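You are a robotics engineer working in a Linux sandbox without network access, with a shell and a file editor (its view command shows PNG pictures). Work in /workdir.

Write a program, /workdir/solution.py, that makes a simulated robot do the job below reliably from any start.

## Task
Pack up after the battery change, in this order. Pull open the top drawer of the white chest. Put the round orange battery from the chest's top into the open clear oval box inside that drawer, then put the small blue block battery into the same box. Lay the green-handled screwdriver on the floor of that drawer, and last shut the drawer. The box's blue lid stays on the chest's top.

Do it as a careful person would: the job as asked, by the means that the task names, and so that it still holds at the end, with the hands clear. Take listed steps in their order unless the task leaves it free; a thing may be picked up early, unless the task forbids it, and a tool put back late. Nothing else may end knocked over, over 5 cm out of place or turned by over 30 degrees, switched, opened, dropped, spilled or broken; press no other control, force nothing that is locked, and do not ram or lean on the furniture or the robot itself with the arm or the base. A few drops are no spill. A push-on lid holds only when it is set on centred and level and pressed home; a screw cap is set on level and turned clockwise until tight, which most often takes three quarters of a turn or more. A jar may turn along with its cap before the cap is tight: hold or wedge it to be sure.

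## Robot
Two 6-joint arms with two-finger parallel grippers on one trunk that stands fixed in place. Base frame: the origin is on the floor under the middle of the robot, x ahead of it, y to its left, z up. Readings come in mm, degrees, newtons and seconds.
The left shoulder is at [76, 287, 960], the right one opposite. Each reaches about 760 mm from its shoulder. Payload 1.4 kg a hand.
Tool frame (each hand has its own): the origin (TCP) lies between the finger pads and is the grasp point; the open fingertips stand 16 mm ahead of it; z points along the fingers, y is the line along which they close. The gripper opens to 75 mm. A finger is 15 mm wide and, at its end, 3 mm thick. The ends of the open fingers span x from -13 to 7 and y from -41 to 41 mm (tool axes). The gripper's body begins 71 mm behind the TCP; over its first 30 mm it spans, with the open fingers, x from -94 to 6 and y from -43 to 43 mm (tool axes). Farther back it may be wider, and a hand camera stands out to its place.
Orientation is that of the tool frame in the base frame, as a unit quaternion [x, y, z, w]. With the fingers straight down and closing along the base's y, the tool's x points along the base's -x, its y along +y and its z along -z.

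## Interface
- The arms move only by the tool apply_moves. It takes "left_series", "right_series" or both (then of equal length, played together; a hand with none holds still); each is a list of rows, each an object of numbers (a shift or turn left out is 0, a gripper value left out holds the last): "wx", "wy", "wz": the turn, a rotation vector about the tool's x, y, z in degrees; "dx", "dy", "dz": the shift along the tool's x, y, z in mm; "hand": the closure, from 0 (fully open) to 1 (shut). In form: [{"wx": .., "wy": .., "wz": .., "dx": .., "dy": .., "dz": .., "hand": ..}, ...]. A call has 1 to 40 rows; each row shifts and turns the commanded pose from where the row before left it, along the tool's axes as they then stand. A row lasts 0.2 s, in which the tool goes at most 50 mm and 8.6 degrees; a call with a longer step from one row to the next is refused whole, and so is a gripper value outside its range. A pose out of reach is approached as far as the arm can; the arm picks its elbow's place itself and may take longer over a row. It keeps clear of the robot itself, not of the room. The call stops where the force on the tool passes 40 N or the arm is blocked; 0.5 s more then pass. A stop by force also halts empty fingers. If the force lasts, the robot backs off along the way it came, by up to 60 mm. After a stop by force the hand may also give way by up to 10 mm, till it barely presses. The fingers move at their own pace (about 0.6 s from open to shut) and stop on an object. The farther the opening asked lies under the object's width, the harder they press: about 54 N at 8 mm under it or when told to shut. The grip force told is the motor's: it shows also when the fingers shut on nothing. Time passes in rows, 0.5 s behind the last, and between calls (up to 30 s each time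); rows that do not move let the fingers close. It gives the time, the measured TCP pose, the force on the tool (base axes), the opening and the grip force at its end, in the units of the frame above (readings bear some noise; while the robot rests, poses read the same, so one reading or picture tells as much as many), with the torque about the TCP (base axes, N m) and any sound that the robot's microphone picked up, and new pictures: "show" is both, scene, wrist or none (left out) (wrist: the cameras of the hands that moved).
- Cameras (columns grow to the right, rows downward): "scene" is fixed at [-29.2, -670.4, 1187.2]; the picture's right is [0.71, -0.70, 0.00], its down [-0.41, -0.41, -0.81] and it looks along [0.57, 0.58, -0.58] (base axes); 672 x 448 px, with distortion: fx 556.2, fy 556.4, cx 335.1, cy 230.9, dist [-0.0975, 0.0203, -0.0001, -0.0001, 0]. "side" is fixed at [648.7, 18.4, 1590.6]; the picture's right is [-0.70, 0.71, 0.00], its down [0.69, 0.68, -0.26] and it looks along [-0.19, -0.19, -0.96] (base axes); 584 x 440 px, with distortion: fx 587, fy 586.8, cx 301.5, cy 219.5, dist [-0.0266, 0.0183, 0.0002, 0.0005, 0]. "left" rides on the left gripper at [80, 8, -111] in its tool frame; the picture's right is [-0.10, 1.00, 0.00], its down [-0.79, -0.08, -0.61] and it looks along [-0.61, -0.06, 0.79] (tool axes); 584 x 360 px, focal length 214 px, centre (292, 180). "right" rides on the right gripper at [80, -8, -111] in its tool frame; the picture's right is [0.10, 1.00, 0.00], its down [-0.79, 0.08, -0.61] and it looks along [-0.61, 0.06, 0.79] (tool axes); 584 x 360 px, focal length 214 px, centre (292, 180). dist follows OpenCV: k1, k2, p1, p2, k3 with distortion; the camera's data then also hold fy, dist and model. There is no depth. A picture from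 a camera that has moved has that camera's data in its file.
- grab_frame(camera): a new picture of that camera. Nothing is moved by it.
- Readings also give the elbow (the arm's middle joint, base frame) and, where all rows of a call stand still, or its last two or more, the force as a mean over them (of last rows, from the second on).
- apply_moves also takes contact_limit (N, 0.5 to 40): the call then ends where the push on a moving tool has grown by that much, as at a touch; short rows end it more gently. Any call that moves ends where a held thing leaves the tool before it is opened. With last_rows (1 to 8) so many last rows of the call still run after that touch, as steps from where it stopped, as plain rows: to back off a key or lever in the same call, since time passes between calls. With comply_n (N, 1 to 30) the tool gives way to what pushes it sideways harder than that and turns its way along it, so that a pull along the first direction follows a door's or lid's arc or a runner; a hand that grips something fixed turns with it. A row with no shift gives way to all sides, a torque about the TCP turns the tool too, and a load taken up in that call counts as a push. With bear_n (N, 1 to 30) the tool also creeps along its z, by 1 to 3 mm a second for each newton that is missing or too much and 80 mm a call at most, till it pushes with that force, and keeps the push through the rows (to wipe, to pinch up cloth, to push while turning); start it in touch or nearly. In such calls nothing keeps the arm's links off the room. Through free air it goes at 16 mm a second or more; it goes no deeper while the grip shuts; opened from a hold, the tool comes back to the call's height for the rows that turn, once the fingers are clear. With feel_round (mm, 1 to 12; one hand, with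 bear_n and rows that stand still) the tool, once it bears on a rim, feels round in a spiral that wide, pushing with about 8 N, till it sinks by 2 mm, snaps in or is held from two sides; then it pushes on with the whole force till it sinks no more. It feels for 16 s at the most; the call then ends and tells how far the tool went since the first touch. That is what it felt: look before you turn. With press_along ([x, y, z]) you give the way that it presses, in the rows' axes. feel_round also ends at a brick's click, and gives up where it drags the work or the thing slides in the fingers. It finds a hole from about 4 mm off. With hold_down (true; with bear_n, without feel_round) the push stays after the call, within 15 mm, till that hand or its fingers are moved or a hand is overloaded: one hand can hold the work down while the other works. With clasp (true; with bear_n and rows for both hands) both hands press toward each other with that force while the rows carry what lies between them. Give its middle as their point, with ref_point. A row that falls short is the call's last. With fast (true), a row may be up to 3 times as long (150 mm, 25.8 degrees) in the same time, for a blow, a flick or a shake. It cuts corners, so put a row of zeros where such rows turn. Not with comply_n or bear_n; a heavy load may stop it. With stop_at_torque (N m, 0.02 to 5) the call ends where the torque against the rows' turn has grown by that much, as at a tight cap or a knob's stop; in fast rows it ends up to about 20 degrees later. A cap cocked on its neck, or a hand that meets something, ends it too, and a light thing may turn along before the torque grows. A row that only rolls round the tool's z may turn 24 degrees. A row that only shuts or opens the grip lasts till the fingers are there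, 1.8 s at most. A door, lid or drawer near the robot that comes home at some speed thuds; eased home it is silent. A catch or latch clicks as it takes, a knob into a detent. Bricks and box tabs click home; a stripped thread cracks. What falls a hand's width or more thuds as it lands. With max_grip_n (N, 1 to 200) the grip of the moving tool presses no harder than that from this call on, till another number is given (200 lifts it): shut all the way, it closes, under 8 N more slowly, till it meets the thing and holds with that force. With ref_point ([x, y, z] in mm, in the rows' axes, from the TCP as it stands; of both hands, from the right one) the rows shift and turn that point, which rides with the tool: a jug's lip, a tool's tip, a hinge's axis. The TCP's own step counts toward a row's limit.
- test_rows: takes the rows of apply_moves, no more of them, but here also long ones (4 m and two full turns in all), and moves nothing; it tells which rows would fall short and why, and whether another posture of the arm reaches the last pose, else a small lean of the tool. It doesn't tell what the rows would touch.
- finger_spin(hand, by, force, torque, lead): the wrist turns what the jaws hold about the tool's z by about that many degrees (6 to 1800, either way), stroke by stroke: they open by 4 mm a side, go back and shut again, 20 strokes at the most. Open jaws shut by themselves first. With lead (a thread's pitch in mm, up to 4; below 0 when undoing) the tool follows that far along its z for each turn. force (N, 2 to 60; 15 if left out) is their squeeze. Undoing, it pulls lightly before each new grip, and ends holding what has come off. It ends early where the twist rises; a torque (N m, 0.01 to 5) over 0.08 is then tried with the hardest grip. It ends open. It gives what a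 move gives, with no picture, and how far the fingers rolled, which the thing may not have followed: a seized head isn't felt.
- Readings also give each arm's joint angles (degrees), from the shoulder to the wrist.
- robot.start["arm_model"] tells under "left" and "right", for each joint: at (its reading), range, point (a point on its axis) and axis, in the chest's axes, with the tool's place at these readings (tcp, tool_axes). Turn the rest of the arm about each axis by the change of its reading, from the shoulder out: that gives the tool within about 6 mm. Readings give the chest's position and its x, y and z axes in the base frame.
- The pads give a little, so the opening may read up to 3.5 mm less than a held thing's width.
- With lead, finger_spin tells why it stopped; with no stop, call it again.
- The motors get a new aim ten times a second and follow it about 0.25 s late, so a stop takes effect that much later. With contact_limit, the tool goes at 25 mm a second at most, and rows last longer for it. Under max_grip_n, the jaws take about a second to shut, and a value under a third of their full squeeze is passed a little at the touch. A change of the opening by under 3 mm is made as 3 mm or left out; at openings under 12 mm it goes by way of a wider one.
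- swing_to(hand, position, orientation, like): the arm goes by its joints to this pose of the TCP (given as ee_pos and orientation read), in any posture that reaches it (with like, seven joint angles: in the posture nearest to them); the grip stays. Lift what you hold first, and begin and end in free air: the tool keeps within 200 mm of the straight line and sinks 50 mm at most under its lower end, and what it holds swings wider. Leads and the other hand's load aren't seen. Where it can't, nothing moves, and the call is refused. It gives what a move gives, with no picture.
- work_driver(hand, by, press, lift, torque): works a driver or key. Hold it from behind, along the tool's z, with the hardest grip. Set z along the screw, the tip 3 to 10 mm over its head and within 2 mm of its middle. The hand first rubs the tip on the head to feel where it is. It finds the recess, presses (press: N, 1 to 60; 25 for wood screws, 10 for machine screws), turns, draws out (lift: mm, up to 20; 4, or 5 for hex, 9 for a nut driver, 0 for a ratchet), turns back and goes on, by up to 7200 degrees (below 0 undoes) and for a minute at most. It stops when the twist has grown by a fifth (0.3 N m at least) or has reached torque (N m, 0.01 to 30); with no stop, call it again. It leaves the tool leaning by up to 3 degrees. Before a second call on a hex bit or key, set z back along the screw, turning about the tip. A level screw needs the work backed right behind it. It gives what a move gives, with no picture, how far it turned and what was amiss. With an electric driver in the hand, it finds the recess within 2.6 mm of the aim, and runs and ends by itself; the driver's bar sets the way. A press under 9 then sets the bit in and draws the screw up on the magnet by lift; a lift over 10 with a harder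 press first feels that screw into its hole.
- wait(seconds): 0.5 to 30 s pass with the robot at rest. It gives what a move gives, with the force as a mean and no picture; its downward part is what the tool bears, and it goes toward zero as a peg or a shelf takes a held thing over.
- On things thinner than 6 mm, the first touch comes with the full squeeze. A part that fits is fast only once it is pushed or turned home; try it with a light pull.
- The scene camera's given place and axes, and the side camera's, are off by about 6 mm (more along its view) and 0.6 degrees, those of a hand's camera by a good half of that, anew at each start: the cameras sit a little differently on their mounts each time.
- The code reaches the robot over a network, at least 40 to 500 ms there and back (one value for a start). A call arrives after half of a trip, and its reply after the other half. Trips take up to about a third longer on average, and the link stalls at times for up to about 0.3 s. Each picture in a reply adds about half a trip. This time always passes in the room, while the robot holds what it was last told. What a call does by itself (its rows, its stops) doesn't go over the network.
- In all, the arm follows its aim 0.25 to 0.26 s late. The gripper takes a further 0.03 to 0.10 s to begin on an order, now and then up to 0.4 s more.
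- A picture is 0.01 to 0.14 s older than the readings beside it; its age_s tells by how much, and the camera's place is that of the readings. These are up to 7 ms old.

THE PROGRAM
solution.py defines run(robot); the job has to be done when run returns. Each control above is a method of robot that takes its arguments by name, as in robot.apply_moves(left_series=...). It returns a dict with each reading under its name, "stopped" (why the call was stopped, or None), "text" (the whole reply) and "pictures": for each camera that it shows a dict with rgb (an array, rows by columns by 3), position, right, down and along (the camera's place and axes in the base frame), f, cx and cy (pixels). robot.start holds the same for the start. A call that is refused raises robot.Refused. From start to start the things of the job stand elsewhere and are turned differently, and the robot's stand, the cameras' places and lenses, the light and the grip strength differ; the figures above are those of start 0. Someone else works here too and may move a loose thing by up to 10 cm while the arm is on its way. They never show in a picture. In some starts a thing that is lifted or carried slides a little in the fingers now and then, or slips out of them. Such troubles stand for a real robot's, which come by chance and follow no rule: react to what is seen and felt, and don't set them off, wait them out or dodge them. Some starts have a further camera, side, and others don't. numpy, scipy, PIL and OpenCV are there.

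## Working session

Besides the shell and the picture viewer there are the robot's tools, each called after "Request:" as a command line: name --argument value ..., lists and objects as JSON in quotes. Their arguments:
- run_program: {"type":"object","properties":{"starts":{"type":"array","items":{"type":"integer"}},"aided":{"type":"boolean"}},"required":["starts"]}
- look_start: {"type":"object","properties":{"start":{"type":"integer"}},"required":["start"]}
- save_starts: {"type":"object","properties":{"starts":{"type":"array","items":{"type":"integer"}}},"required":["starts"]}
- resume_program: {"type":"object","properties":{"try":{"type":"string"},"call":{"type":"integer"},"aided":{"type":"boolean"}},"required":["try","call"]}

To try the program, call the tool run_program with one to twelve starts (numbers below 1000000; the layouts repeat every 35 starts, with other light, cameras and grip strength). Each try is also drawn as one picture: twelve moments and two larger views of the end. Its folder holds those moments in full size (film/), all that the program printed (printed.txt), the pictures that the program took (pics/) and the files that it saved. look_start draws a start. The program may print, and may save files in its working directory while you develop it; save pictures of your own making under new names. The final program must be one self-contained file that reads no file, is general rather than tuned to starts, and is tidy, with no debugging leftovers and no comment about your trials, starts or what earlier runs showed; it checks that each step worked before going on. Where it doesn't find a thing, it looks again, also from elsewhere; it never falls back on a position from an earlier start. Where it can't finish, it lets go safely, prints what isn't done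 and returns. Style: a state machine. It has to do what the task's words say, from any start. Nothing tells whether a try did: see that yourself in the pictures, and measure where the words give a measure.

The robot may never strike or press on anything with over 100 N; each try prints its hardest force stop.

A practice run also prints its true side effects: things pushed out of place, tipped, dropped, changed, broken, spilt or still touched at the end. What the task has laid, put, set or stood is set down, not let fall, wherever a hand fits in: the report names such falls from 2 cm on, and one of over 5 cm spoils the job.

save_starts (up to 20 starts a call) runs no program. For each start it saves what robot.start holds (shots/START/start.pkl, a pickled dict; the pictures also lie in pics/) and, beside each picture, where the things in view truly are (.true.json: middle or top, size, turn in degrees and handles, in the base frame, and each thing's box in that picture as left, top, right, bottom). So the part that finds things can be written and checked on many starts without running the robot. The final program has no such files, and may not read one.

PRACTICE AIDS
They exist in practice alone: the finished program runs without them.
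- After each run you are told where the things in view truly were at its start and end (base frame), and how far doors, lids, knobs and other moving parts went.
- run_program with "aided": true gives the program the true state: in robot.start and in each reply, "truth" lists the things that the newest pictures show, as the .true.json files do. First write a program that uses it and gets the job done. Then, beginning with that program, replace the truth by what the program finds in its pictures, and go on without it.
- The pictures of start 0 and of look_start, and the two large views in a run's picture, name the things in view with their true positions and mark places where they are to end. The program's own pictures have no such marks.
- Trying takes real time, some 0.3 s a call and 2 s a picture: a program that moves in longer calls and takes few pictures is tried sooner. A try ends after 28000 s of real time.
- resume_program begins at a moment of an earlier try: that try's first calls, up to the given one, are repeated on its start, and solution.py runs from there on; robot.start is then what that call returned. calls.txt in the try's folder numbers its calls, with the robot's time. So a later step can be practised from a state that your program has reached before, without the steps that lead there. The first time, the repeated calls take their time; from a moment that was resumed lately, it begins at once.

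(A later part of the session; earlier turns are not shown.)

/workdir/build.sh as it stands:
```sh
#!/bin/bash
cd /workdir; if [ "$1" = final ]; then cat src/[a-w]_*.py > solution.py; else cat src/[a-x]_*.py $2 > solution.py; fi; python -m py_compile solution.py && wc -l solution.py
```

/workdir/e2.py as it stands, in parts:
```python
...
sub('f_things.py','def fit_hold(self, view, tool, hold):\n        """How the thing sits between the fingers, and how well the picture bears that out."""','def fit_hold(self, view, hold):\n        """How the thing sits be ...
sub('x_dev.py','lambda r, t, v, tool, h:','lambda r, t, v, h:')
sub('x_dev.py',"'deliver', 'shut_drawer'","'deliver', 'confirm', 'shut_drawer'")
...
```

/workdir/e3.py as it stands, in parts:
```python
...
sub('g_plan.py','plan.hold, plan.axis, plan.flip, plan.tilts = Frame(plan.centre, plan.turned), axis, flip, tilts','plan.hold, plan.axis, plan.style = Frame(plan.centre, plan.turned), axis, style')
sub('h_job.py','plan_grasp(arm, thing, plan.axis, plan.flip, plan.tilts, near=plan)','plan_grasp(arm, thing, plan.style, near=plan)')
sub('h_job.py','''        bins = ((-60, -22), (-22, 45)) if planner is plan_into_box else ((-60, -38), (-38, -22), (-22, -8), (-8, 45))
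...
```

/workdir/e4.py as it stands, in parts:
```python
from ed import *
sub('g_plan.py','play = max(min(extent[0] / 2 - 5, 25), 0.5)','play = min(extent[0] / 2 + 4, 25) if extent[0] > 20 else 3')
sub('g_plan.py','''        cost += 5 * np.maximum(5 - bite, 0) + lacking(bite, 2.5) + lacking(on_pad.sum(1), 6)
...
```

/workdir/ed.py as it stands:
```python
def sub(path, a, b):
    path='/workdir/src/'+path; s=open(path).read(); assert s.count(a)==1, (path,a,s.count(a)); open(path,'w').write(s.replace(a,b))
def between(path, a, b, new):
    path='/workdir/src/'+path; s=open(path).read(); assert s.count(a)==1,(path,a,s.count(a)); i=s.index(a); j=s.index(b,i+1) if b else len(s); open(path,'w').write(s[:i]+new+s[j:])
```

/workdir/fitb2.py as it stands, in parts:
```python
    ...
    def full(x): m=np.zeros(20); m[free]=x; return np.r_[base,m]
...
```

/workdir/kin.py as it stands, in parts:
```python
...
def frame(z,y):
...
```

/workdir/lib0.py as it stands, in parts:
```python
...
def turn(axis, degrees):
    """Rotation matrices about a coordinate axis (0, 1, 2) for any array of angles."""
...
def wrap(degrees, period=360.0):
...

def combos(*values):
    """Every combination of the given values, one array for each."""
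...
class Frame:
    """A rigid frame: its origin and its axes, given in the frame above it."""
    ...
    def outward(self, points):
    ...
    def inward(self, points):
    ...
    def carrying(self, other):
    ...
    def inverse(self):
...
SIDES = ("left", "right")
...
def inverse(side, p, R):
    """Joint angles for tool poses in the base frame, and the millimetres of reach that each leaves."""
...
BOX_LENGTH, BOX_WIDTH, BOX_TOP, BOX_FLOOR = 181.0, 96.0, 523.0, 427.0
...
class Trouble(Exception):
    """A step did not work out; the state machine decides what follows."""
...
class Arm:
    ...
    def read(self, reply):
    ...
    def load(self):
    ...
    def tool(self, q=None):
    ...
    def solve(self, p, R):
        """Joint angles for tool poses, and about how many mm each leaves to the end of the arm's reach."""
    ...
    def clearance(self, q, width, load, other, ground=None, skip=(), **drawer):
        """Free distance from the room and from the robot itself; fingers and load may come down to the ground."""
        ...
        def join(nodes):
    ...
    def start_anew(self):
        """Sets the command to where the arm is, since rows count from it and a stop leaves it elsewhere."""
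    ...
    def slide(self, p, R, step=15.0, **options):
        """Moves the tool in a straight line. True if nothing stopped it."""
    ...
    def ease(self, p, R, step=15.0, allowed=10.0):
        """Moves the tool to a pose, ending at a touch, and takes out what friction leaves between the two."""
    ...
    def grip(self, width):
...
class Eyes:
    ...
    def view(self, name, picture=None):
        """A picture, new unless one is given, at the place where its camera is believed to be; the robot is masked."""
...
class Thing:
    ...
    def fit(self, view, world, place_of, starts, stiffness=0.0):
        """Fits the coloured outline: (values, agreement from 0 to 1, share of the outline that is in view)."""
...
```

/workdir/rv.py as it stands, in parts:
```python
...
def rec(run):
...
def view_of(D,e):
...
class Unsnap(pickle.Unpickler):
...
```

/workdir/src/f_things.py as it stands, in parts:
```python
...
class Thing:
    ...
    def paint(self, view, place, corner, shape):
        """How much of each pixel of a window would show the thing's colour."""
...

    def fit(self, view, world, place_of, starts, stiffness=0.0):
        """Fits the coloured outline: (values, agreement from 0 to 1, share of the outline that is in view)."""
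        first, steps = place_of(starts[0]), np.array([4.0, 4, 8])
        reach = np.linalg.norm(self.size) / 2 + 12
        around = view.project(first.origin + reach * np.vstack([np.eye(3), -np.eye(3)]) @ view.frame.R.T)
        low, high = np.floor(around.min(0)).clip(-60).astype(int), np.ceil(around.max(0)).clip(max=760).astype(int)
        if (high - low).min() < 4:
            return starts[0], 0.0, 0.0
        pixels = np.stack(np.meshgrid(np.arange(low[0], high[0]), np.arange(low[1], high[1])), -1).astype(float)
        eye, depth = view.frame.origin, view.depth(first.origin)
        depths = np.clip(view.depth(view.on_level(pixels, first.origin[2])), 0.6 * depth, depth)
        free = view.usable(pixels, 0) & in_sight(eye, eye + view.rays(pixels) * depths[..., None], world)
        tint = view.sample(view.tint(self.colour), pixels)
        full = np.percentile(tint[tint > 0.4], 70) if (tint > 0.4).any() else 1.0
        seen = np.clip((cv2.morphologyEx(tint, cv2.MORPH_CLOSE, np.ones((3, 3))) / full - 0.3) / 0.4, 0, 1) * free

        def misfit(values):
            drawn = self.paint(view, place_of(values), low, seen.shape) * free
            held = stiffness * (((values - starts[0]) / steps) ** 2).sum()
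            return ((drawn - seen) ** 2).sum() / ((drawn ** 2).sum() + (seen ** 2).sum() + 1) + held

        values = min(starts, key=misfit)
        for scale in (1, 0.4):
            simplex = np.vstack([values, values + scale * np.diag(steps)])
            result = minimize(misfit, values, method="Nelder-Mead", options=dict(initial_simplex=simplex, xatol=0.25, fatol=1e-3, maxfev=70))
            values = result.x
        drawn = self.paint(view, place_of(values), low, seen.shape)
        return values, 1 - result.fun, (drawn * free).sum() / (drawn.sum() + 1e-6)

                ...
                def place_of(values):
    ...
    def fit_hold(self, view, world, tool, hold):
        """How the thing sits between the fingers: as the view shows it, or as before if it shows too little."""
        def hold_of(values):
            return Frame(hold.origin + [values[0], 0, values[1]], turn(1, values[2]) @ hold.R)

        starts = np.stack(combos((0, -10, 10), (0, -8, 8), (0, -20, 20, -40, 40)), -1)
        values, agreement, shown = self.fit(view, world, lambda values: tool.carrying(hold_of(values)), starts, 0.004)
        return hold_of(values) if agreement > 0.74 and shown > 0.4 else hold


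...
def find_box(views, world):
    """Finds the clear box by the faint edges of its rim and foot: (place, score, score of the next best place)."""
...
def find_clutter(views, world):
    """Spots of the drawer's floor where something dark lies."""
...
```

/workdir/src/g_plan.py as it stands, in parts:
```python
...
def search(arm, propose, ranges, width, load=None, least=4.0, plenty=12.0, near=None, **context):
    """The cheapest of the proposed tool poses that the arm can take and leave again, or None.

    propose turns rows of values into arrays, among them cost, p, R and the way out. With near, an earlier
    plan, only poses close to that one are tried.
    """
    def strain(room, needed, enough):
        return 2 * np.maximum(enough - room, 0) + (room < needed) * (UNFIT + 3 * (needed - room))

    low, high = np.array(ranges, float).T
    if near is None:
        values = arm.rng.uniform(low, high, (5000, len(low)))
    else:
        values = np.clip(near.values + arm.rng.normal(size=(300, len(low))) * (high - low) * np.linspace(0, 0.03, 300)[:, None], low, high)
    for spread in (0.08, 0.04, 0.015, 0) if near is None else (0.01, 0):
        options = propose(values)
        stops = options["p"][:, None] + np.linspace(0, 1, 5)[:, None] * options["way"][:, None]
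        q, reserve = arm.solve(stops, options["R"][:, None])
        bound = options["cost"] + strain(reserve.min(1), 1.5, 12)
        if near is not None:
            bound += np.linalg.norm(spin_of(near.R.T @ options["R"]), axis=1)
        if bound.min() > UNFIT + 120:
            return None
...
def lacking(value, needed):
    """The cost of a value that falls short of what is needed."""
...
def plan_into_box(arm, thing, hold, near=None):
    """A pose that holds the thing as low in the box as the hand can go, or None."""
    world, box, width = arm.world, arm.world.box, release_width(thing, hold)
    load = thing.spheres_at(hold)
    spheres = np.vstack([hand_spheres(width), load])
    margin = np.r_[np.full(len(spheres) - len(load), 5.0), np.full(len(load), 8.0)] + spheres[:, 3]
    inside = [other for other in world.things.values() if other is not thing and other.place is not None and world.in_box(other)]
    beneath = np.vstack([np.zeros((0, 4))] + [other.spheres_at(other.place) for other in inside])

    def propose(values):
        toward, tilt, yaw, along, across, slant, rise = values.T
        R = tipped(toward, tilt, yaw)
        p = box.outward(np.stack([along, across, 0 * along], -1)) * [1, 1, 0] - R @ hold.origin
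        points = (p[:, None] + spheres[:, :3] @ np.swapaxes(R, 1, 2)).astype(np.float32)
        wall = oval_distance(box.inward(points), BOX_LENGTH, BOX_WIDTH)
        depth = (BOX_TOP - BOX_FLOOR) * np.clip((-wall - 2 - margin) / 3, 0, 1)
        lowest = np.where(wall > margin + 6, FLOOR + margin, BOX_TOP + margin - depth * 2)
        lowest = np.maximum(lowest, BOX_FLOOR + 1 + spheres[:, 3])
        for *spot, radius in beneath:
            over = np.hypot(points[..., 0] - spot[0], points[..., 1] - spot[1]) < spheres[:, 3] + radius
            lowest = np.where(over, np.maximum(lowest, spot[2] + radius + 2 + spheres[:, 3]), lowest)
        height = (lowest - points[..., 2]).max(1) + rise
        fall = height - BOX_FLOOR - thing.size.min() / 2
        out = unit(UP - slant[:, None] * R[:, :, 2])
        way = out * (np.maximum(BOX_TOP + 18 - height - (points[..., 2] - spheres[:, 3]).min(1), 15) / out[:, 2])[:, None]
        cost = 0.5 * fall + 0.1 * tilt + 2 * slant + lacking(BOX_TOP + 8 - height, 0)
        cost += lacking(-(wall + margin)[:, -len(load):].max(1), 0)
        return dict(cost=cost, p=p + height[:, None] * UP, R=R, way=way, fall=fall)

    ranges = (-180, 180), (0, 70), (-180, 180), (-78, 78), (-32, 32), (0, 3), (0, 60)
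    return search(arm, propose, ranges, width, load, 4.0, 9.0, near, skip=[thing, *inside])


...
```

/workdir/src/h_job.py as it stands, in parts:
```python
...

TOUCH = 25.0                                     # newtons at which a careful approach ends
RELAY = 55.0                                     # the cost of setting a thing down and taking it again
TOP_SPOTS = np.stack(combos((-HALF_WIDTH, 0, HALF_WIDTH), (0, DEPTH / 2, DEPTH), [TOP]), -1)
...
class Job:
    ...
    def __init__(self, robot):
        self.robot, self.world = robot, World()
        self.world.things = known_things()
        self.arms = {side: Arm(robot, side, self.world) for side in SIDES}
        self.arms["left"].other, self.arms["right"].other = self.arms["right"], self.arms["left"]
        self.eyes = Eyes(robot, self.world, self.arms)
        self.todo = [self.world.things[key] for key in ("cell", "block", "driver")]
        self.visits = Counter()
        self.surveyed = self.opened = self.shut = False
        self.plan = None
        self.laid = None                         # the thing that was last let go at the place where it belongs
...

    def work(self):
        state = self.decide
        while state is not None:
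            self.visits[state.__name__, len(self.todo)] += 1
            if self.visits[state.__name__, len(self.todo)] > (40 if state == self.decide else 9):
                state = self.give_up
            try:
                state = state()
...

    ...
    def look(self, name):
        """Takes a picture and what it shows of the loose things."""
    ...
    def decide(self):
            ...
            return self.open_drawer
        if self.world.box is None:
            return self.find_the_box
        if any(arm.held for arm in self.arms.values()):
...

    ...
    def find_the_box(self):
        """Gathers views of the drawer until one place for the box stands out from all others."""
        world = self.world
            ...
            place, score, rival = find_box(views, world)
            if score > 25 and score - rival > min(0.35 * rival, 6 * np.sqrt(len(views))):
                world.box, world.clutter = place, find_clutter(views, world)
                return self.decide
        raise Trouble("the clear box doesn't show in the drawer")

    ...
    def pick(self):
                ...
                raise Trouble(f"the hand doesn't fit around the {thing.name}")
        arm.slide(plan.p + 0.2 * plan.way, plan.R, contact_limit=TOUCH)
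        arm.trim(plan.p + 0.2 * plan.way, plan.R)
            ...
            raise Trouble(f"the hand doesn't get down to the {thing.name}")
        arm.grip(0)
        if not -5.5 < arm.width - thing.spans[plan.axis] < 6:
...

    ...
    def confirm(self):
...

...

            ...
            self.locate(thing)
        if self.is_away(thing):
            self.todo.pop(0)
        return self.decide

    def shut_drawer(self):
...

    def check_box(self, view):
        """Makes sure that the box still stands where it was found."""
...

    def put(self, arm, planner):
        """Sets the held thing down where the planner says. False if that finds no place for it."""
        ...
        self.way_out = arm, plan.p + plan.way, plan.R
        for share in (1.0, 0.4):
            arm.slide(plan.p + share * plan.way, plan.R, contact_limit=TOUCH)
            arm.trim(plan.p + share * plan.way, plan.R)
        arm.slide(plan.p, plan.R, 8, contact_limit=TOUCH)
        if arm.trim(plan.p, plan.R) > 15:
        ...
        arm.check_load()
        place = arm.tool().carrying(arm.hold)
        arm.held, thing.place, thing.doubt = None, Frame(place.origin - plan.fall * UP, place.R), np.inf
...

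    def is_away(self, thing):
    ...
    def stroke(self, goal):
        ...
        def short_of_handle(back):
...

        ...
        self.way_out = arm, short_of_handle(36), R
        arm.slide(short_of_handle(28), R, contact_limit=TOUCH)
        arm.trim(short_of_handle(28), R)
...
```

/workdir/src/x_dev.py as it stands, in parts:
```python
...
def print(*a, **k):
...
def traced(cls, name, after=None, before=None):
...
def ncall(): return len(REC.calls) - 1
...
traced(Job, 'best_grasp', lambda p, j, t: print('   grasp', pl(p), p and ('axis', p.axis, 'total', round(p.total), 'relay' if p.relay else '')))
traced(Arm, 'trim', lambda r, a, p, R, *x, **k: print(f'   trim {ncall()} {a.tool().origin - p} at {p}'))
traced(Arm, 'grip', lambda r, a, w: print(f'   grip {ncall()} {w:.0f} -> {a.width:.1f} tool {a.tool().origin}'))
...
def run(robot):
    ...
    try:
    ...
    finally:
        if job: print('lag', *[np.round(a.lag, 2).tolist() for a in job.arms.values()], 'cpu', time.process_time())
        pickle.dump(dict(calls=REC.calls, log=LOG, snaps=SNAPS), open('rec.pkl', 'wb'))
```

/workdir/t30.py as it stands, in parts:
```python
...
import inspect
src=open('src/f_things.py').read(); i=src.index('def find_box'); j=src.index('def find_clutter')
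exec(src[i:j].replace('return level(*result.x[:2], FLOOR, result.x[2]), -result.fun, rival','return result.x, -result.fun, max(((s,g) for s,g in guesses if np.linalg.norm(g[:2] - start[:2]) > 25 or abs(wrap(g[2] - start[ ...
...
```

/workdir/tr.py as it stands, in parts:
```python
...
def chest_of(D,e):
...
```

```bash
cd /workdir && export OMP_NUM_THREADS=1 OPENBLAS_NUM_THREADS=1; python audit.py 015 016 017 018 | grep -B1 '!!' | grep -v '^--' | cut -c1-150 | sed 's/DONE.*//'; grep -l -E 'been moved' runs/01[5-8]*/trace.txt
```

```text
015_start12 
      !! 107 apply_moves stopped in row 7 (right hand): the held thing left the tool; the commanded pose is now the measured one
      !! 176 apply_moves None
      !! 195 apply_moves None
015_start7 
      !! 22 apply_moves None
      !! 29 apply_moves None
016_start3 
      !! 23 apply_moves None
      !! 30 apply_moves None
016_start6 
      !! 187 apply_moves stopped in row 2 (right hand): the force on the tool passed its limit at 40 N (the readings are from after the stop); the com
017_start1 
      !! 143 apply_moves stopped in row 1 (left hand): the force on the tool changed by as much as was asked; the commanded pose now lies on the row's
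017_start11 
      !! 147 apply_moves stopped in row 3 (left hand): the force on the tool changed by as much as was asked; the commanded pose now lies on the row's
017_start14 
      !! 141 apply_moves stopped in row 2 (left hand): the force on the tool changed by as much as was asked; the commanded pose now lies on the row's
017_start23 
      !! 153 apply_moves stopped in row 2 (left hand): the force on the tool changed by as much as was asked; the commanded pose now lies on the row's
017_start24 
      !! 147 apply_moves stopped in row 1 (left hand): the force on the tool changed by as much as was asked; the commanded pose now lies on the row's
      !! 163 apply_moves stopped in row 1 (left hand): the force on the tool changed by as much as was asked; the commanded pose now lies on the row's
017_start5 
      !! 150 apply_moves stopped in row 1 (left hand): the force on the tool changed by as much as was asked; the commanded pose now lies on the row's
017_start8 
      !! 202 apply_moves stopped in row 2 (left hand): the force on the tool changed by as much as was asked; the commanded pose now lies on the row's
018_start15 
      !! 189 apply_moves stopped in row 1 (left hand): the force on the tool changed by as much as was asked; the commanded pose now lies on the row's
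018_start17 
      !! 91 apply_moves stopped in row 6 (left hand): the force on the tool changed by as much as was asked; the commanded pose now lies on the row's 
      !! 94 apply_moves stopped in row 2 (left hand): the force on the tool passed its limit at 40 N (the readings are from after the stop); the comma
      !! 95 apply_moves stopped in row 4 (left hand): the force on the tool changed by as much as was asked; the commanded pose now lies on the row's 
      !! 97 apply_moves stopped in row 7 (left hand): the force on the tool passed its limit at 45 N (the readings are from after the stop); the comma
      !! 128 apply_moves stopped in row 7 (left hand): the force on the tool changed by as much as was asked; the commanded pose now lies on the row's
      !! 193 apply_moves stopped in row 2 (left hand): the force on the tool changed by as much as was asked; the commanded pose now lies on the row's
018_start25 
      !! 354 apply_moves stopped in row 1 (left hand): the force on the tool changed by as much as was asked; the commanded pose now lies on the row's
018_start26 
      !! 171 apply_moves stopped in row 1 (left hand): the force on the tool changed by as much as was asked; the commanded pose now lies on the row's
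runs/015_start7/trace.txt
runs/016_start6/trace.txt
runs/018_start17/trace.txt
```

```bash
cd /workdir && export OMP_NUM_THREADS=1 OPENBLAS_NUM_THREADS=1; cat t31.py; grep -h '   hold' runs/01[5-8]*/trace.txt | awk '{for(i=1;i<=NF;i++) if($i=="turn") print $(i+1)}' | python -c "
import sys,numpy as np
a=np.abs(np.array(sys.stdin.read().split(),float)); print(len(a),np.percentile(a,[50,75,90,95,99]))"
```

```text
# hold fits against truth
from tr import *
NM={'orange battery':('zinc-carbon battery','cell',-4.5,0),'blue battery':('block battery','block',1.9,90),'screwdriver':('cross-head screwdriver','driver',-45.5,0)}
f0=Thing.fit
def f1(s,*a):
    s.r=f0(s,*a); return s.r
Thing.fit=f1; E={}
for a in sys.argv[1:]:
  for run in sorted(glob.glob(f'runs/{a}*')):
    D=pickle.load(open(run+'/rec.pkl','rb')); F=chest_of(D,D['log'][-1]).carrying(Frame((-2.5,2,0))); out=[]; hold=None
    for e in D['log']:
        if not e['held']: hold=None; continue
        v,W,_=view_of(D,e); tn,key,off,dy=NM[e['held'][0]]; t=W.things[key]; tool=v.frame.carrying(Frame(*e['mount']).inverse())
        h0=hold or Frame(*e['held'][1:]); hold=t.fit_hold(v,W,tool,h0)
        tr={x['name']:x for x in D['calls'][e['call']][2].get('truth',[])}.get(tn)
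        if tr:
            c=F.inward(np.array(tr['centre'],float))-tool.carrying(hold).R[:,0]*(-off if key=='driver' else 0); e0,e1=[np.linalg.norm(tool.outward(h.origin)-c) for h in (h0,hold)]; E.setdefault(key,[]).append((e0,e1))
            if e1>8 or t.r[2]<.5 or t.r[1]<.8: out.append(f"{e['call']}{key[0]} {e0:.0f}->{e1:.0f} sh{t.r[2]:.2f} ag{t.r[1]:.2f}")
    print(run[5:],*out,sep=' | ')
for k,x in E.items(): print(k,np.mean(x,0),np.max(x,0))
203 [ 3.     7.1   10.98  15.69  35.094]
```

```bash
cd /workdir && export OMP_NUM_THREADS=1 OPENBLAS_NUM_THREADS=1; cat > t35.py <<'E'
# hold fits: first fit after each grasp, with the gain over the planned hold
from tr import *
import re
for run in sorted(glob.glob('runs/01[6-8]*')):
    T=open(run+'/trace.txt').read(); out=[]; name=None
    for l in T.split('\n'):
        m=re.match(r'\[\d+\] deliver (\w)',l)
        if m: out.append('|'+m[1])
        m=re.match(r'   hold \[(.*?)\] -> \[(.*?)\] turn (\S+) shown (\S+) agree (\S+)',l)
        if m: d=np.array(m[2].split(),float)-np.array(m[1].split(),float); out.append(f'({d[0]:.0f},{d[2]:.0f},{float(m[3]):.0f}°,{m[5][2:]})')
    print(run[5:].replace('_start','/'),''.join(out)[:230])
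E
python t35.py
```

```text
016/13 |o|b|s|s
016/18 |o|b|s
016/20 |o|b|s
016/22 |o|b|s
016/29 |o|b|s
016/3 |o|b|s
016/31 |o|b|s
016/6 |o|b|b|s
017/1 |o|b|s
017/11 |o|b|s
017/14 |o|b|s
017/23 |o|b|s
017/24 |o|b|s
017/4 |o|b|b|s
017/5 |o|b|s
017/8 |o|b|s|s
018/15 |o(-1,3,4°,94)(-0,2,2°,94)|b(-4,1,9°,97)(-1,1,5°,95)|s(5,3,16°,91)(-6,-6,-14°,90)|s(0,-1,-0°,93)(0,-1,0°,93)(1,1,1°,96)|s(-2,-1,6°,97)(-0,0,0°,97)
018/16 |o(8,2,18°,86)(-0,1,0°,92)|b(-2,1,8°,98)(-0,0,2°,97)|s(1,-0,7°,98)(-0,-1,1°,98)
018/17 |o(-0,3,0°,98)(6,8,39°,78)|b(-1,2,8°,98)(-1,0,1°,98)|b(0,-0,-0°,98)(4,8,35°,86)|b(-4,-6,-23°,91)(2,4,15°,94)|s(2,-1,7°,97)(-2,1,1°,96)
018/19 |o(-3,6,9°,89)(-2,4,2°,91)|b(-1,3,16°,92)(-2,1,1°,77)|s(-2,4,0°,91)(-0,1,1°,93)
018/21 |o(6,4,23°,80)(-2,1,-4°,87)|b(0,3,8°,98)(-0,1,4°,98)|s(1,2,3°,99)(-1,0,1°,99)
018/25 |o(2,1,2°,75)(-0,-0,-1°,96)|o(-2,1,6°,88)(0,0,0°,00)|b(-4,3,2°,83)(-2,6,1°,81)|s(2,1,6°,98)(0,-0,0°,99)(0,0,1°,98)|s(1,-1,1°,91)(4,4,11°,97)|s(0,0,1°,98)(0,0,0°,98)(1,-1,1°,96)|s(5,1,10°,96)(0,0,1°,98)(-0,0,0°,97)|s(-1,2,1°,89)(5,
018/26 |o(-5,7,1°,87)(-4,6,-1°,92)|b(-1,2,10°,98)(1,1,3°,97)|s(6,4,12°,91)(0,0,0°,94)(2,4,6°,85)|s(-2,1,4°,99)(-1,0,-2°,99)
018/27 |o(1,1,3°,80)(0,-1,-1°,89)|b(-2,3,9°,97)(-1,1,3°,96)|s(-1,2,3°,99)(-0,0,1°,99)
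```

```bash
cd /workdir && export OMP_NUM_THREADS=1 OPENBLAS_NUM_THREADS=1; cat > t36.py <<'E'
from tr import *
NM={'orange battery':('zinc-carbon battery','cell',-4.5,0),'blue battery':('block battery','block',1.9,90),'screwdriver':('cross-head screwdriver','driver',-45.5,0)}
rows=[]
for run in sorted(glob.glob('runs/01[5-8]*')):
    D=pickle.load(open(run+'/rec.pkl','rb')); F=chest_of(D,D['log'][-1]).carrying(Frame((-2.5,2,0))); hold=None
    for e in D['log']:
        if not e['held']:
            if e['cam'] in SIDES: hold=None
            continue
        v,W,_=view_of(D,e); tn,key,off,dy=NM[e['held'][0]]; t=W.things[key]; tool=v.frame.carrying(Frame(*e['mount']).inverse())
        hold=hold or Frame(*e['held'][1:])
        def hold_of(values): return Frame(hold.origin + [values[0], 0, values[1]], turn(1, values[2]) @ hold.R)
        starts = np.stack(combos((0, -10, 10), (0, -8, 8), (0, -20, 20, -40, 40)), -1)
        f=lambda x: tool.carrying(hold_of(x))
        val,a1,sh=t.fit(v,W,f,starts,0.004); a0=t.fit(v,W,f,starts,1e3)[1]
        tr={x['name']:x for x in D['calls'][e['call']][2].get('truth',[])}.get(tn)
        if tr:
            c=tool.inward(F.inward(np.array(tr['centre'],float))); pt=[-off if key=='driver' else 0,0,0]
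            e0,e1=[(h.outward(pt)-c) for h in (hold,hold_of(val))]
            rows.append((run[5:],e['call'],key,a0,a1,sh,val,e0,e1))
pickle.dump(rows,open('t36.pkl','wb'))
E
python t36.py; cat > t37.py <<'E'
import pickle,numpy as np
np.set_printoptions(precision=1,suppress=True,linewidth=200)
rows=pickle.load(open('t36.pkl','rb'))
for key in ('cell','block','driver'):
    R=[r for r in rows if r[2]==key]; e0=np.array([r[7] for r in R]); e1=np.array([r[8] for r in R])
    print(key,len(R),'planned med',np.median(e0,0),'sd',e0.std(0),'fit med',np.median(e1,0),'sd',e1.std(0),'gain',np.percentile([r[4]-r[3] for r in R],[25,50,75,90,100])*100)
    for r in sorted(R,key=lambda r:-np.linalg.norm(r[7][::2]))[:7]+[None]+sorted(R,key=lambda r:r[3]-r[4])[:6]:
        print('  ',r and (r[0],r[1],f'{r[3]:.2f}->{r[4]:.2f} sh {r[5]:.2f}',r[6],r[7],r[8]))
E
python t37.py | sed 's/array//g'
```

```text
cell 56 planned med [-1.2 -0.1 -0.7] sd [3.8 1.3 4.8] fit med [-2.8 -0.1  2.5] sd [4.2 1.3 5.8] gain [ 2.3 14.7 78.2 98.2 98.4]
   ('016_start6', 60, '0.01->0.99 sh 0.00', ([  1.1,  -0.1, -10.4]), ([  6.7,  -0.4, -15.6]), ([  7.8,  -0.4, -15.7]))
   ('016_start6', 57, '0.01->0.99 sh 0.00', ([  0.3,  -0. , -10.5]), ([  5.1,  -0.7, -13.8]), ([  5.4,  -0.7, -13.8]))
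   ('016_start20', 83, '0.01->0.99 sh 0.00', ([ 1.1,  0.5, -9.2]), ([  3.3,  -1.9, -14.1]), ([  4.4,  -1.9, -13.6]))
   ('016_start20', 80, '0.01->0.99 sh 0.00', ([ 0.9,  0.7, -9.3]), ([  4.1,   0.1, -13.4]), ([  5.1,   0.1, -12.7]))
   ('016_start29', 56, '0.08->1.00 sh 0.00', ([-0.3, -0.2,  3. ]), ([ 6.9, -0. , -9.6]), ([ 6.6, -0. , -9.8]))
   ('016_start29', 59, '0.08->1.00 sh 0.00', ([-0.3, -0.2,  3. ]), ([  5.3,  -1.4, -10.4]), ([  5. ,  -1.4, -10.6]))
   ('017_start24', 70, '0.06->0.75 sh 0.00', ([-0.9, -0.4,  6.7]), ([-6.2, -1.6,  6. ]), ([-7.1, -1.6,  5.6]))
   None
   ('016_start20', 80, '0.01->0.99 sh 0.00', ([ 0.9,  0.7, -9.3]), ([  4.1,   0.1, -13.4]), ([  5.1,   0.1, -12.7]))
   ('016_start22', 57, '0.01->0.99 sh 0.00', ([  0.2,  -0.1, -11.1]), ([-1.1,  0.8, -3.3]), ([-1. ,  0.8, -3.4]))
   ('016_start22', 54, '0.01->0.99 sh 0.00', ([  0.5,   0.7, -10.9]), ([ 0.1, -3.2, -2.2]), ([ 0.7, -3.2, -1.5]))
   ('016_start20', 83, '0.01->0.99 sh 0.00', ([ 1.1,  0.5, -9.2]), ([  3.3,  -1.9, -14.1]), ([  4.4,  -1.9, -13.6]))
   ('016_start6', 57, '0.01->0.99 sh 0.00', ([  0.3,  -0. , -10.5]), ([  5.1,  -0.7, -13.8]), ([  5.4,  -0.7, -13.8]))
   ('016_start6', 60, '0.01->0.99 sh 0.00', ([  1.1,  -0.1, -10.4]), ([  6.7,  -0.4, -15.6]), ([  7.8,  -0.4, -15.7]))
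block 74 planned med [-3.5 -0.4 -0.9] sd [2.4 0.8 2.1] fit med [-3.5 -0.4  1.9] sd [2.1 0.8 2.4] gain [ 2.7  4.   6.1  9.3 14.5]
   ('017_start1', 91, '0.91->0.96 sh 0.77', ([-0.1,  6.2, 15.9]), ([-6.6, -1.2, -6.2]), ([-6.6, -1.2, -0.1]))
   ('018_start25', 127, '0.75->0.83 sh 0.67', ([-3.5,  3.1,  1.5]), ([ 4.9, -1.6, -6.6]), ([ 1.4, -1.6, -3.5]))
   ('017_start14', 84, '0.88->0.94 sh 0.76', ([ 3. ,  2.6, 11.1]), ([-6.5, -3.9, -4.5]), ([-3.5, -3.9, -1.9]))
   ('015_start7', 128, '0.80->0.89 sh 0.71', ([ 0.9,  3.6, 19.9]), ([-7.7,  0.7,  0.9]), ([-6.8,  0.7,  4.5]))
   ('015_start7', 122, '0.80->0.89 sh 0.78', ([ 3.5,  5.4, 13. ]), ([-7.8,  0.2,  0.6]), ([-4.3,  0.2,  6. ]))
   ('015_start12', 126, '0.94->0.97 sh 0.74', ([-1.2,  3.2,  9.4]), ([-7.4, -0.6, -2.4]), ([-8.6, -0.6,  0.9]))
   ('016_start6', 101, '0.83->0.96 sh 0.92', ([ 3.2,  8.6, -6.5]), ([-5.5, -0. , -5. ]), ([-2.3, -0. ,  3.6]))
   None
   ('016_start6', 93, '0.81->0.95 sh 0.91', ([ 4.6,  5.9, -4.3]), ([-3.6, -0.4, -5.5]), ([ 1. , -0.4,  0.4]))
   ('016_start6', 88, '0.83->0.97 sh 0.92', ([ 3.5,  8. , -4.5]), ([-4.8, -0.6, -4.7]), ([-1.3, -0.6,  3.4]))
   ('016_start6', 101, '0.83->0.96 sh 0.92', ([ 3.2,  8.6, -6.5]), ([-5.5, -0. , -5. ]), ([-2.3, -0. ,  3.6]))
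   ('016_start6', 95, '0.84->0.97 sh 0.91', ([ 4. ,  6.4, -5.7]), ([-2.5,  0.7, -4.7]), ([1.5, 0.7, 1.7]))
   ('016_start6', 85, '0.84->0.97 sh 0.91', ([ 3.8,  6.9, -5.5]), ([-4. , -0.5, -5.9]), ([-0.2, -0.5,  1. ]))
   ('018_start19', 98, '0.65->0.75 sh 0.69', ([-1.6,  1.4, 16.7]), ([-3.4, -2.3, -3.8]), ([-4.9, -2.3, -2.4]))
driver 82 planned med [-1.   0.1 -0.6] sd [1.5 2.  1.2] fit med [-1.2  0.1  2.1] sd [4.6 2.  4.8] gain [ 1.4  2.5  6.1 10.4 12.4]
   ('016_start31', 124, '0.89->0.97 sh 0.87', ([4.2, 4.6, 8.2]), ([-5.3, -0.7,  1.6]), ([ 3.2, -0.7, 11. ]))
   ('015_start7', 161, '0.96->0.99 sh 0.73', ([-0.2,  3.3,  5.3]), ([-4.6,  0.5, -3.1]), ([-4.2,  0.5, -3.9]))
   ('016_start31', 127, '0.89->0.94 sh 0.82', ([2.6, 0.4, 2.8]), ([-5.4, -0.2,  0.9]), ([-1.3, -0.2,  3. ]))
   ('016_start29', 137, '0.97->0.99 sh 0.70', ([0.1, 1.8, 4.9]), ([-4.8, -0.8, -1.6]), ([-4.1, -0.8, -3.7]))
   ('015_start7', 157, '0.94->0.98 sh 0.72', ([1.1, 2.2, 6.7]), ([-4.3, -2.2, -2.1]), ([-2.6, -2.2, -5.1]))
   ('015_start2', 114, '0.93->0.95 sh 0.81', ([0.6, 1.6, 0.9]), ([ 1.9,  1.8, -3.8]), ([ 2.9,  1.8, -1.7]))
   ('016_start29', 133, '0.93->0.96 sh 0.71', ([0.3, 2.3, 4.3]), ([-4.1,  1.7,  0.3]), ([-3.2,  1.7, -0.8]))
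   None
   ('017_start8', 175, '0.73->0.86 sh 0.72', ([ 6.7,  6. , 16.6]), ([-0.8,  1.2, -0.6]), ([-3.6,  1.2, -3.7]))
   ('018_start25', 289, '0.84->0.96 sh 0.76', ([ 4.2,  4.8, 12.7]), ([-1.1,  1.2, -1. ]), ([10.8,  1.2, 10.2]))
   ('018_start26', 122, '0.80->0.91 sh 0.70', ([ 5.7,  3.7, 11.6]), ([-1.3, -0.9,  0.2]), ([-2. , -0.9, -2.7]))
   ('018_start25', 287, '0.85->0.95 sh 0.76', ([ 4.2,  4.2, 12.3]), ([-1.2,  1.1, -0.7]), ([10.5,  1.1,  9.7]))
   ('017_start8', 133, '0.79->0.90 sh 0.64', ([0.6, 7.7, 8.1]), ([-0.7, -0.3, -1.1]), ([-5.1, -0.3,  2.5]))
   ('018_start26', 124, '0.81->0.92 sh 0.70', ([ 5.2,  3.7, 10.9]), ([-1.5, -0.9,  0.3]), ([-2.3, -0.9, -2.3]))
```

```bash
cd /workdir && export OMP_NUM_THREADS=1 OPENBLAS_NUM_THREADS=1; python - <<'E'
from ed import *
f='f_things.py'
sub(f,'''    def fit(self, view, world, place_of, starts, stiffness=0.0):
        """Fits the coloured outline: (values, agreement from 0 to 1, share of the outline that is in view)."""
''','''    def fit(self, view, world, place_of, starts, trusted=False):
        """Fits the coloured outline: (values, agreement from 0 to 1, share of the outline that is in view).

        A trusted first start is only given up for values that agree clearly better.
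        """
''')
sub(f,'held = stiffness * (((values - starts[0]) / steps) ** 2).sum()','held = 0.004 * trusted * (((values - starts[0]) / steps) ** 2).sum()')
sub(f,'''        drawn = self.paint(view, place_of(values), low, seen.shape)
        return values, 1 - result.fun,''','''        if trusted and misfit(starts[0]) < misfit(values) + 0.16:
            values = starts[0]
        drawn = self.paint(view, place_of(values), low, seen.shape)
        return values, 1 - misfit(values),''')
sub(f,'starts, 0.004)\n        return hold_of(values) if agreement > 0.74','starts, True)\n        return hold_of(values) if agreement > 0.8')
f='g_plan.py'
sub(f,'''    low, high = np.array(ranges, float).T
''','''    low, high = np.array(ranges, float).T
    plenty += 5 * min(arm.knocks, 3)
''')
sub(f,'np.full(len(spheres) - len(load), 5.0), np.full(len(load), 8.0)]','np.full(len(spheres) - len(load), PM[0] + 2 * min(arm.knocks, 3)), np.full(len(load), PM[1])]')
sub(f,'width, load, 4.0, 9.0, near','width, load, PM[2], PM[3], near')
f='h_job.py'
sub(f,'TOUCH = 25.0                                     # newtons at which a careful approach ends\n','')
sub(f,'self.surveyed = self.opened = self.shut = False','self.surveyed = self.opened = self.box_found = self.shut = False')
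sub(f,'''        if self.world.box is None:
            return self.find_the_box''','''        if not self.box_found:
            return self.find_the_box''')
sub(f,'"""Gathers views of the drawer until one place for the box stands out from all others."""','"""Gathers views of the drawer until one place for the box stands out, or bears out where it was."""')
sub(f,'''            if score > 25 and score - rival > min(0.35 * rival, 6 * np.sqrt(len(views))):
                world.box, world.clutter = place, find_clutter(views, world)
''','''            if score > 25 and (self.is_box_near(place) or score - rival > min(0.35 * rival, 6 * np.sqrt(len(views)))):
                world.box, world.clutter, self.box_found = place, find_clutter(views, world), True
''')
between(f,'    def check_box(self, view):','    def put(','''    def is_box_near(self, place):
        box = self.world.box
        return box is not None and np.linalg.norm(place.origin - box.origin) < 10 and abs(wrap(place.yaw - box.yaw, 180)) < 10

    def check_box(self, view):
        """Makes sure that the box still stands where it was found."""
        place, score, rival = find_box([view], self.world)
        if view.sure and score > max(15, 1.3 * rival) and not self.is_box_near(place):
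            self.box_found = False
            raise Trouble("the clear box has been moved")

''')
sub(f,'''        if self.is_away(thing):
            self.todo.pop(0)
        return self.decide
''','''        self.box_found = not boxed
        if self.is_away(thing):
            self.todo.pop(0)
        return self.decide
''')
between(f,'''        arm.slide(plan.p + 0.2 * plan.way, plan.R, contact_limit=TOUCH)''','        arm.grip(0)','''        arm.ease(plan.p + 0.2 * plan.way, plan.R)
        arm.ease(plan.p, plan.R, 6, 7)
''')
between(f,'''        for share in (1.0, 0.4):''','        place = arm.tool().carrying(arm.hold)','''        for share in (1.0, 0.4):
            arm.ease(plan.p + share * plan.way, plan.R)
        arm.ease(plan.p, plan.R, 8, 15)
''')
between(f,'''        arm.slide(short_of_handle(28), R, contact_limit=TOUCH)''','        arm.grip(0)','''        arm.ease(short_of_handle(28), R)
        self.look(arm.side)
        arm.ease(short_of_handle(0), R, 8, 8)
''')
sub(f,'''    def work(self):
        state = self.decide
''','''    def work(self):
        for arm in self.arms.values():
            arm.start_anew()
        state = self.decide
''')
f='x_dev.py'
sub(f,"traced(Arm, 'trim', lambda r, a, p, R, *x, **k: print(f'   trim {ncall()} {a.tool().origin - p} at {p}'))","traced(Arm, 'ease', lambda r, a, p, R, *x, **k: print(f'   trim {ncall()} {a.tool().origin - p} at {p}'))")
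sub(f,"print('lag', *[np.round(a.lag, 2).tolist() for a in job.arms.values()], 'cpu', time.process_time())","print('lag cpu', time.process_time())")
E
cat > t38.py <<'E'
from tr import *
res=[]
SETS=[(5,8,4,9),(6,9,5,13),(7,10,6,15)]
for run in sorted(glob.glob('runs/01[6-8]*'))[int(sys.argv[1])::2]:
    D=pickle.load(open(run+'/rec.pkl','rb')); seen=set(); out=[]
    for S in D['snaps']:
        if S[1]!='deliver': continue
        J=Unsnap(io.BytesIO(S[2])).load(); a=[a for a in J.arms.values() if a.held][0]; a.knocks=0
        if a.held.name=='screwdriver' or a.held.name in seen: continue
        seen.add(a.held.name); o=[]
        for PM in SETS:
            p=plan_into_box(a,a.held,a.hold)
            if p:
                q=a.solve(p.p+np.linspace(0,1,20)[:,None]*p.way,p.R)[0]; ins=[t for t in J.world.things.values()]
                o.append(f'{p.fall:3.0f}/{a.clearance(q,p.width,a.load,a.other.rest,skip=ins)[0].min():2.0f}/c{p.cost:<3.0f}')
            else: o.append('   none   ')
        out.append(' '.join(o))
    print(run[5:].ljust(12),'  |  '.join(out))
E
(python t38.py 0 > o0.txt & python t38.py 1 > o1.txt; wait); cat o0.txt o1.txt
```

```text
Traceback (most recent call last):
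  File "/workdir/t38.py", line 12, in <module>
    p=plan_into_box(a,a.held,a.hold)
  File "lib0.py", line 1529, in plan_into_box
    margin = np.r_[np.full(len(spheres) - len(load), PM[0] + 2 * min(arm.knocks, 3)), np.full(len(load), PM[1])] + spheres[:, 3]
                                                     ^^
NameError: name 'PM' is not defined
Traceback (most recent call last):
  File "/workdir/t38.py", line 12, in <module>
    p=plan_into_box(a,a.held,a.hold)
  File "lib0.py", line 1529, in plan_into_box
    margin = np.r_[np.full(len(spheres) - len(load), PM[0] + 2 * min(arm.knocks, 3)), np.full(len(load), PM[1])] + spheres[:, 3]
                                                     ^^
NameError: name 'PM' is not defined
```

```bash
cd /workdir && export OMP_NUM_THREADS=1 OPENBLAS_NUM_THREADS=1; sed -i "s/            p=plan_into_box/            plan_into_box.__globals__['PM']=PM; p=plan_into_box/" t38.py; (python t38.py 0 > o0.txt & python t38.py 1 > o1.txt; wait); cat o0.txt o1.txt
```

```text
016_start13   46/ 9/c26   55/ 9/c31   55/ 9/c30   |   40/ 8/c23   52/ 8/c31   31/ 8/c31 
016_start20   81/ 9/c48   88/10/c54   95/ 9/c55   |   86/10/c51   94/ 5/c58   93/11/c61 
016_start29   73/ 9/c41   75/ 9/c43   80/ 9/c47   |   83/ 9/c47   85/ 9/c50   80/11/c48 
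016_start31   72/10/c41   84/13/c48   90/14/c47   |   67/ 9/c38   73/11/c42   85/14/c46 
017_start1    79/ 9/c46   82/10/c45   84/11/c48   |   86/ 9/c52   91/ 9/c58   89/10/c51 
017_start14   36/10/c21   42/ 9/c23   41/ 8/c30   |   49/ 8/c31   68/13/c37   75/10/c43 
017_start24   65/10/c39   65/10/c39   77/15/c43   |   62/ 9/c35   59/ 9/c42   84/10/c49 
017_start5    21/ 8/c18   34/ 9/c19   34/10/c24   |   25/ 8/c18   47/10/c24   51/ 9/c27 
018_start15   37/ 8/c19   36/ 9/c20   35/10/c28   |   33/ 8/c21   38/11/c26   50/12/c28 
018_start17   49/ 9/c32   58/11/c35   66/15/c37   |   46/ 8/c28   59/10/c35   69/15/c38 
018_start21   31/ 9/c19   44/10/c24   50/12/c31   |   43/ 8/c25   50/ 8/c29   51/12/c28 
018_start26   49/ 7/c26   55/ 9/c30   49/ 7/c27   |   38/ 9/c25   45/10/c26   53/12/c32 
016_start18   45/10/c26   48/11/c27   50/12/c30   |   50/ 9/c28   48/10/c29   44/13/c29 
016_start22   26/ 9/c14   27/12/c19   34/ 7/c19   |   59/10/c37   59/ 9/c35   70/10/c42 
016_start3    72/ 9/c41   77/11/c44   78/12/c43   |   81/10/c45   81/ 9/c46   81/11/c46 
016_start6    93/10/c54   97/11/c62   96/10/c61   |   92/ 9/c56   94/11/c60     none   
017_start11   77/ 6/c45   78/11/c46   85/14/c50   |   73/ 9/c40   77/12/c44   85/15/c51 
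017_start23   22/ 9/c14   34/10/c19   18/ 8/c24   |   40/ 8/c23   41/ 9/c29   46/ 9/c31 
017_start4    50/ 9/c29   74/15/c39   75/14/c40   |   63/ 8/c33   72/13/c39   72/15/c39 
017_start8    70/10/c38   68/11/c39   69/10/c40   |   77/ 9/c45   88/13/c48   92/14/c51 
018_start16   22/ 8/c13   32/ 8/c20   30/ 7/c25   |   38/ 9/c19   51/ 8/c26   55/10/c29 
018_start19   90/ 9/c56     none       none     |   94/ 9/c54   95/ 8/c66     none   
018_start25     none       none       none     |   58/ 9/c34   61/10/c37   64/12/c38 
018_start27   20/ 7/c17   36/ 9/c20   38/11/c24   |   39/ 9/c20   52/ 9/c27   56/10/c28 
```

```bash
cd /workdir && export OMP_NUM_THREADS=1 OPENBLAS_NUM_THREADS=1; python - <<'E'
from ed import *
sub('g_plan.py','cost = 0.5 * fall + 0.1 * tilt + 2 * slant + lacking(BOX_TOP + 8 - height, 0)','cost = 0.5 * fall + 0.1 * tilt + 2 * slant + 2 * np.maximum(height - BOX_TOP - 5, 0) + lacking(BOX_TOP + 22 - height, 0)')
E
sed -i 's/^SETS=.*/SETS=[(5,8,4,9),(6,8,4,13),(6,8,4,13)]/; s/runs\/01\[6-8\]\*.))/runs\/01[6-8]*'"'"'))/' t38.py; sed -i "s/^    D=pickle/    if not any(run.endswith('start'+s) for s in ('19','6','20','11','17','25')): continue\n    D=pickle/" t38.py; (python t38.py 0 > o0.txt & python t38.py 1 > o1.txt; wait); cat o0.txt o1.txt; sed -n '/choose_grasp orange/,/choose_grasp blue/p' runs/018_start25/trace.txt | grep -v look | cut -c1-170 | head -30
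```

```text
016_start20   87/ 9/c51   92/10/c54   90/10/c52   |   89/11/c52   95/11/c62   91/11/c58 
018_start17   49/ 9/c32   58/11/c35   60/11/c34   |   46/ 8/c28   52/10/c33   57/ 7/c32 
016_start6    91/ 9/c54   97/ 9/c64   97/ 9/c61   |   92/ 9/c56   93/ 9/c62   93/10/c59 
017_start11   70/ 7/c45   69/10/c46   86/13/c47   |   73/ 9/c40   86/13/c47   85/13/c49 
018_start19   90/ 9/c56   97/ 6/c76  105/ 5/c98   |   92/ 8/c55   93/ 7/c65   96/10/c67 
018_start25     none       none       none     |   58/ 9/c34   63/10/c38   57/11/c34 
[36] choose_grasp orange battery cpu 15
   grasp right cost 6 [-37.9  -0.4  -0.2  -0.1   0.9] p [ 98.  149.7 619.1] fall 0 ('axis', 1, 'total', 98, 'relay')
[37] pick orange battery cpu 20
   grip 39 38 -> 37.9 tool [ 497.1  -40.5 1162.7]
    plan_grasp right cost 6 [-37.9  -0.3  -0.6  -0.    0.9] p [ 97.4 149.5 619. ] fall 0
    plan_grasp right cost 6 [-37.7  -0.1  -1.1   0.    0.9] p [ 98.9 151.1 619. ] fall 0
   trim 45 [-0.7  0.3  0.3] at [100.2 148.3 628.5]
   trim 50 [-1.3  0.4  1.4] at [ 98.9 151.1 619. ]
   grip 51 0 -> 12.8 tool [ 98.  152.7 620.5]
[52] deliver orange battery cpu 22
   hold [-0.3  0.  11.6] -> [ 1.6  0.  12.9] turn 1.5 shown 0.44 agree 0.75
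   hold [ 1.6  0.  12.9] -> [ 1.3  0.  12.8] turn -0.8 shown 0.44 agree 0.96
    plan_lay right cost 12 [162.   68.7  88.4  -1.4   1.5] p [162.1  61.8 620.9] fall 0
   trim 62 [-4.2  1.1  2.3] at [162.2  42.5 665.9]
   trim 67 [-3.4  0.7  1.8] at [162.1  54.1 638.9]
   trim 71 [0.3 0.4 1.1] at [162.1  61.8 620.9]
   grip 72 26 -> 25.8 tool [163.6  61.3 622.3]
[73] choose_grasp orange battery cpu 23
   grasp left cost 10 [-44.7   0.1   7.   -0.4   1.8] p [162.5  59.8 618.2] fall 0 ('axis', 1, 'total', 41, '')
[77] pick orange battery cpu 32
   grip 81 38 -> 38.2 tool [205.2  62.1 682.2]
    plan_grasp left cost 8 [-44.7   0.    7.1  -0.2   1.8] p [163.1  58.3 618.2] fall 0
    plan_grasp left cost 8 [-44.7   0.    7.1  -0.1   1.8] p [163.1  58.2 618.2] fall 0
   trim 91 [ 0.9 -1.9 -1. ] at [162.4  53.4 626.9]
   trim 96 [-0.9  2.2  1.9] at [163.1  58.2 618.2]
   grip 97 0 -> 12.9 tool [163.   60.2 619.9]
[98] deliver orange battery cpu 34
   hold [ 0.4  0.  11.3] -> [-1.2  0.  12.3] turn 5.7 shown 0.47 agree 0.88
   hold [-1.2  0.  12.3] -> [-1.2  0.  12.3] turn 0.0 shown 0.00 agree 1.00
   box [-56.5 -41.7 425. ] 72.4 score 26 rival 16
```

```bash
cd /workdir && export OMP_NUM_THREADS=1 OPENBLAS_NUM_THREADS=1; python - <<'E'
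from ed import *
sub('g_plan.py','for spread in (0.08, 0.04, 0.015, 0) if near is None else (0.01, 0):','for spread in (0.08, 0.05, 0.03, 0.015, 0.008, 0) if near is None else (0.01, 0.005, 0):')
E
sed -i 's/^SETS=.*/SETS=[(6,8,4,12),(6,8,4,12),(6,8,4,12)]/' t38.py; (python t38.py 0 > o0.txt & python t38.py 1 > o1.txt; wait); cat o0.txt o1.txt
python - <<'E'
from ed import *
sub('g_plan.py','PM[0] + 2 * min(arm.knocks, 3)), np.full(len(load), PM[1])]','6.0 + 2 * min(arm.knocks, 3)), np.full(len(load), 8.0)]')
sub('g_plan.py','width, load, PM[2], PM[3], near','width, load, near=near')
E
./build.sh
```

```text
016_start20   86/10/c51   89/ 9/c50   85/10/c48   |   88/11/c52   96/ 9/c68   92/10/c55 
018_start17   51/ 9/c33   44/11/c32   48/10/c31   |   50/ 8/c29   47/ 9/c33   51/ 8/c29 
016_start6    94/10/c56   95/ 9/c57   95/ 9/c62   |   93/10/c58   94/ 9/c58   92/ 9/c62 
017_start11   77/12/c45   80/12/c45   74/12/c41   |   75/12/c41   76/12/c42   81/13/c44 
018_start19   91/10/c58  102/ 8/c78   93/10/c55   |   93/ 9/c56   91/ 7/c63   94/10/c64 
018_start25     none       none       none     |   60/ 9/c37   61/10/c37   61/11/c35 
2076 solution.py
```

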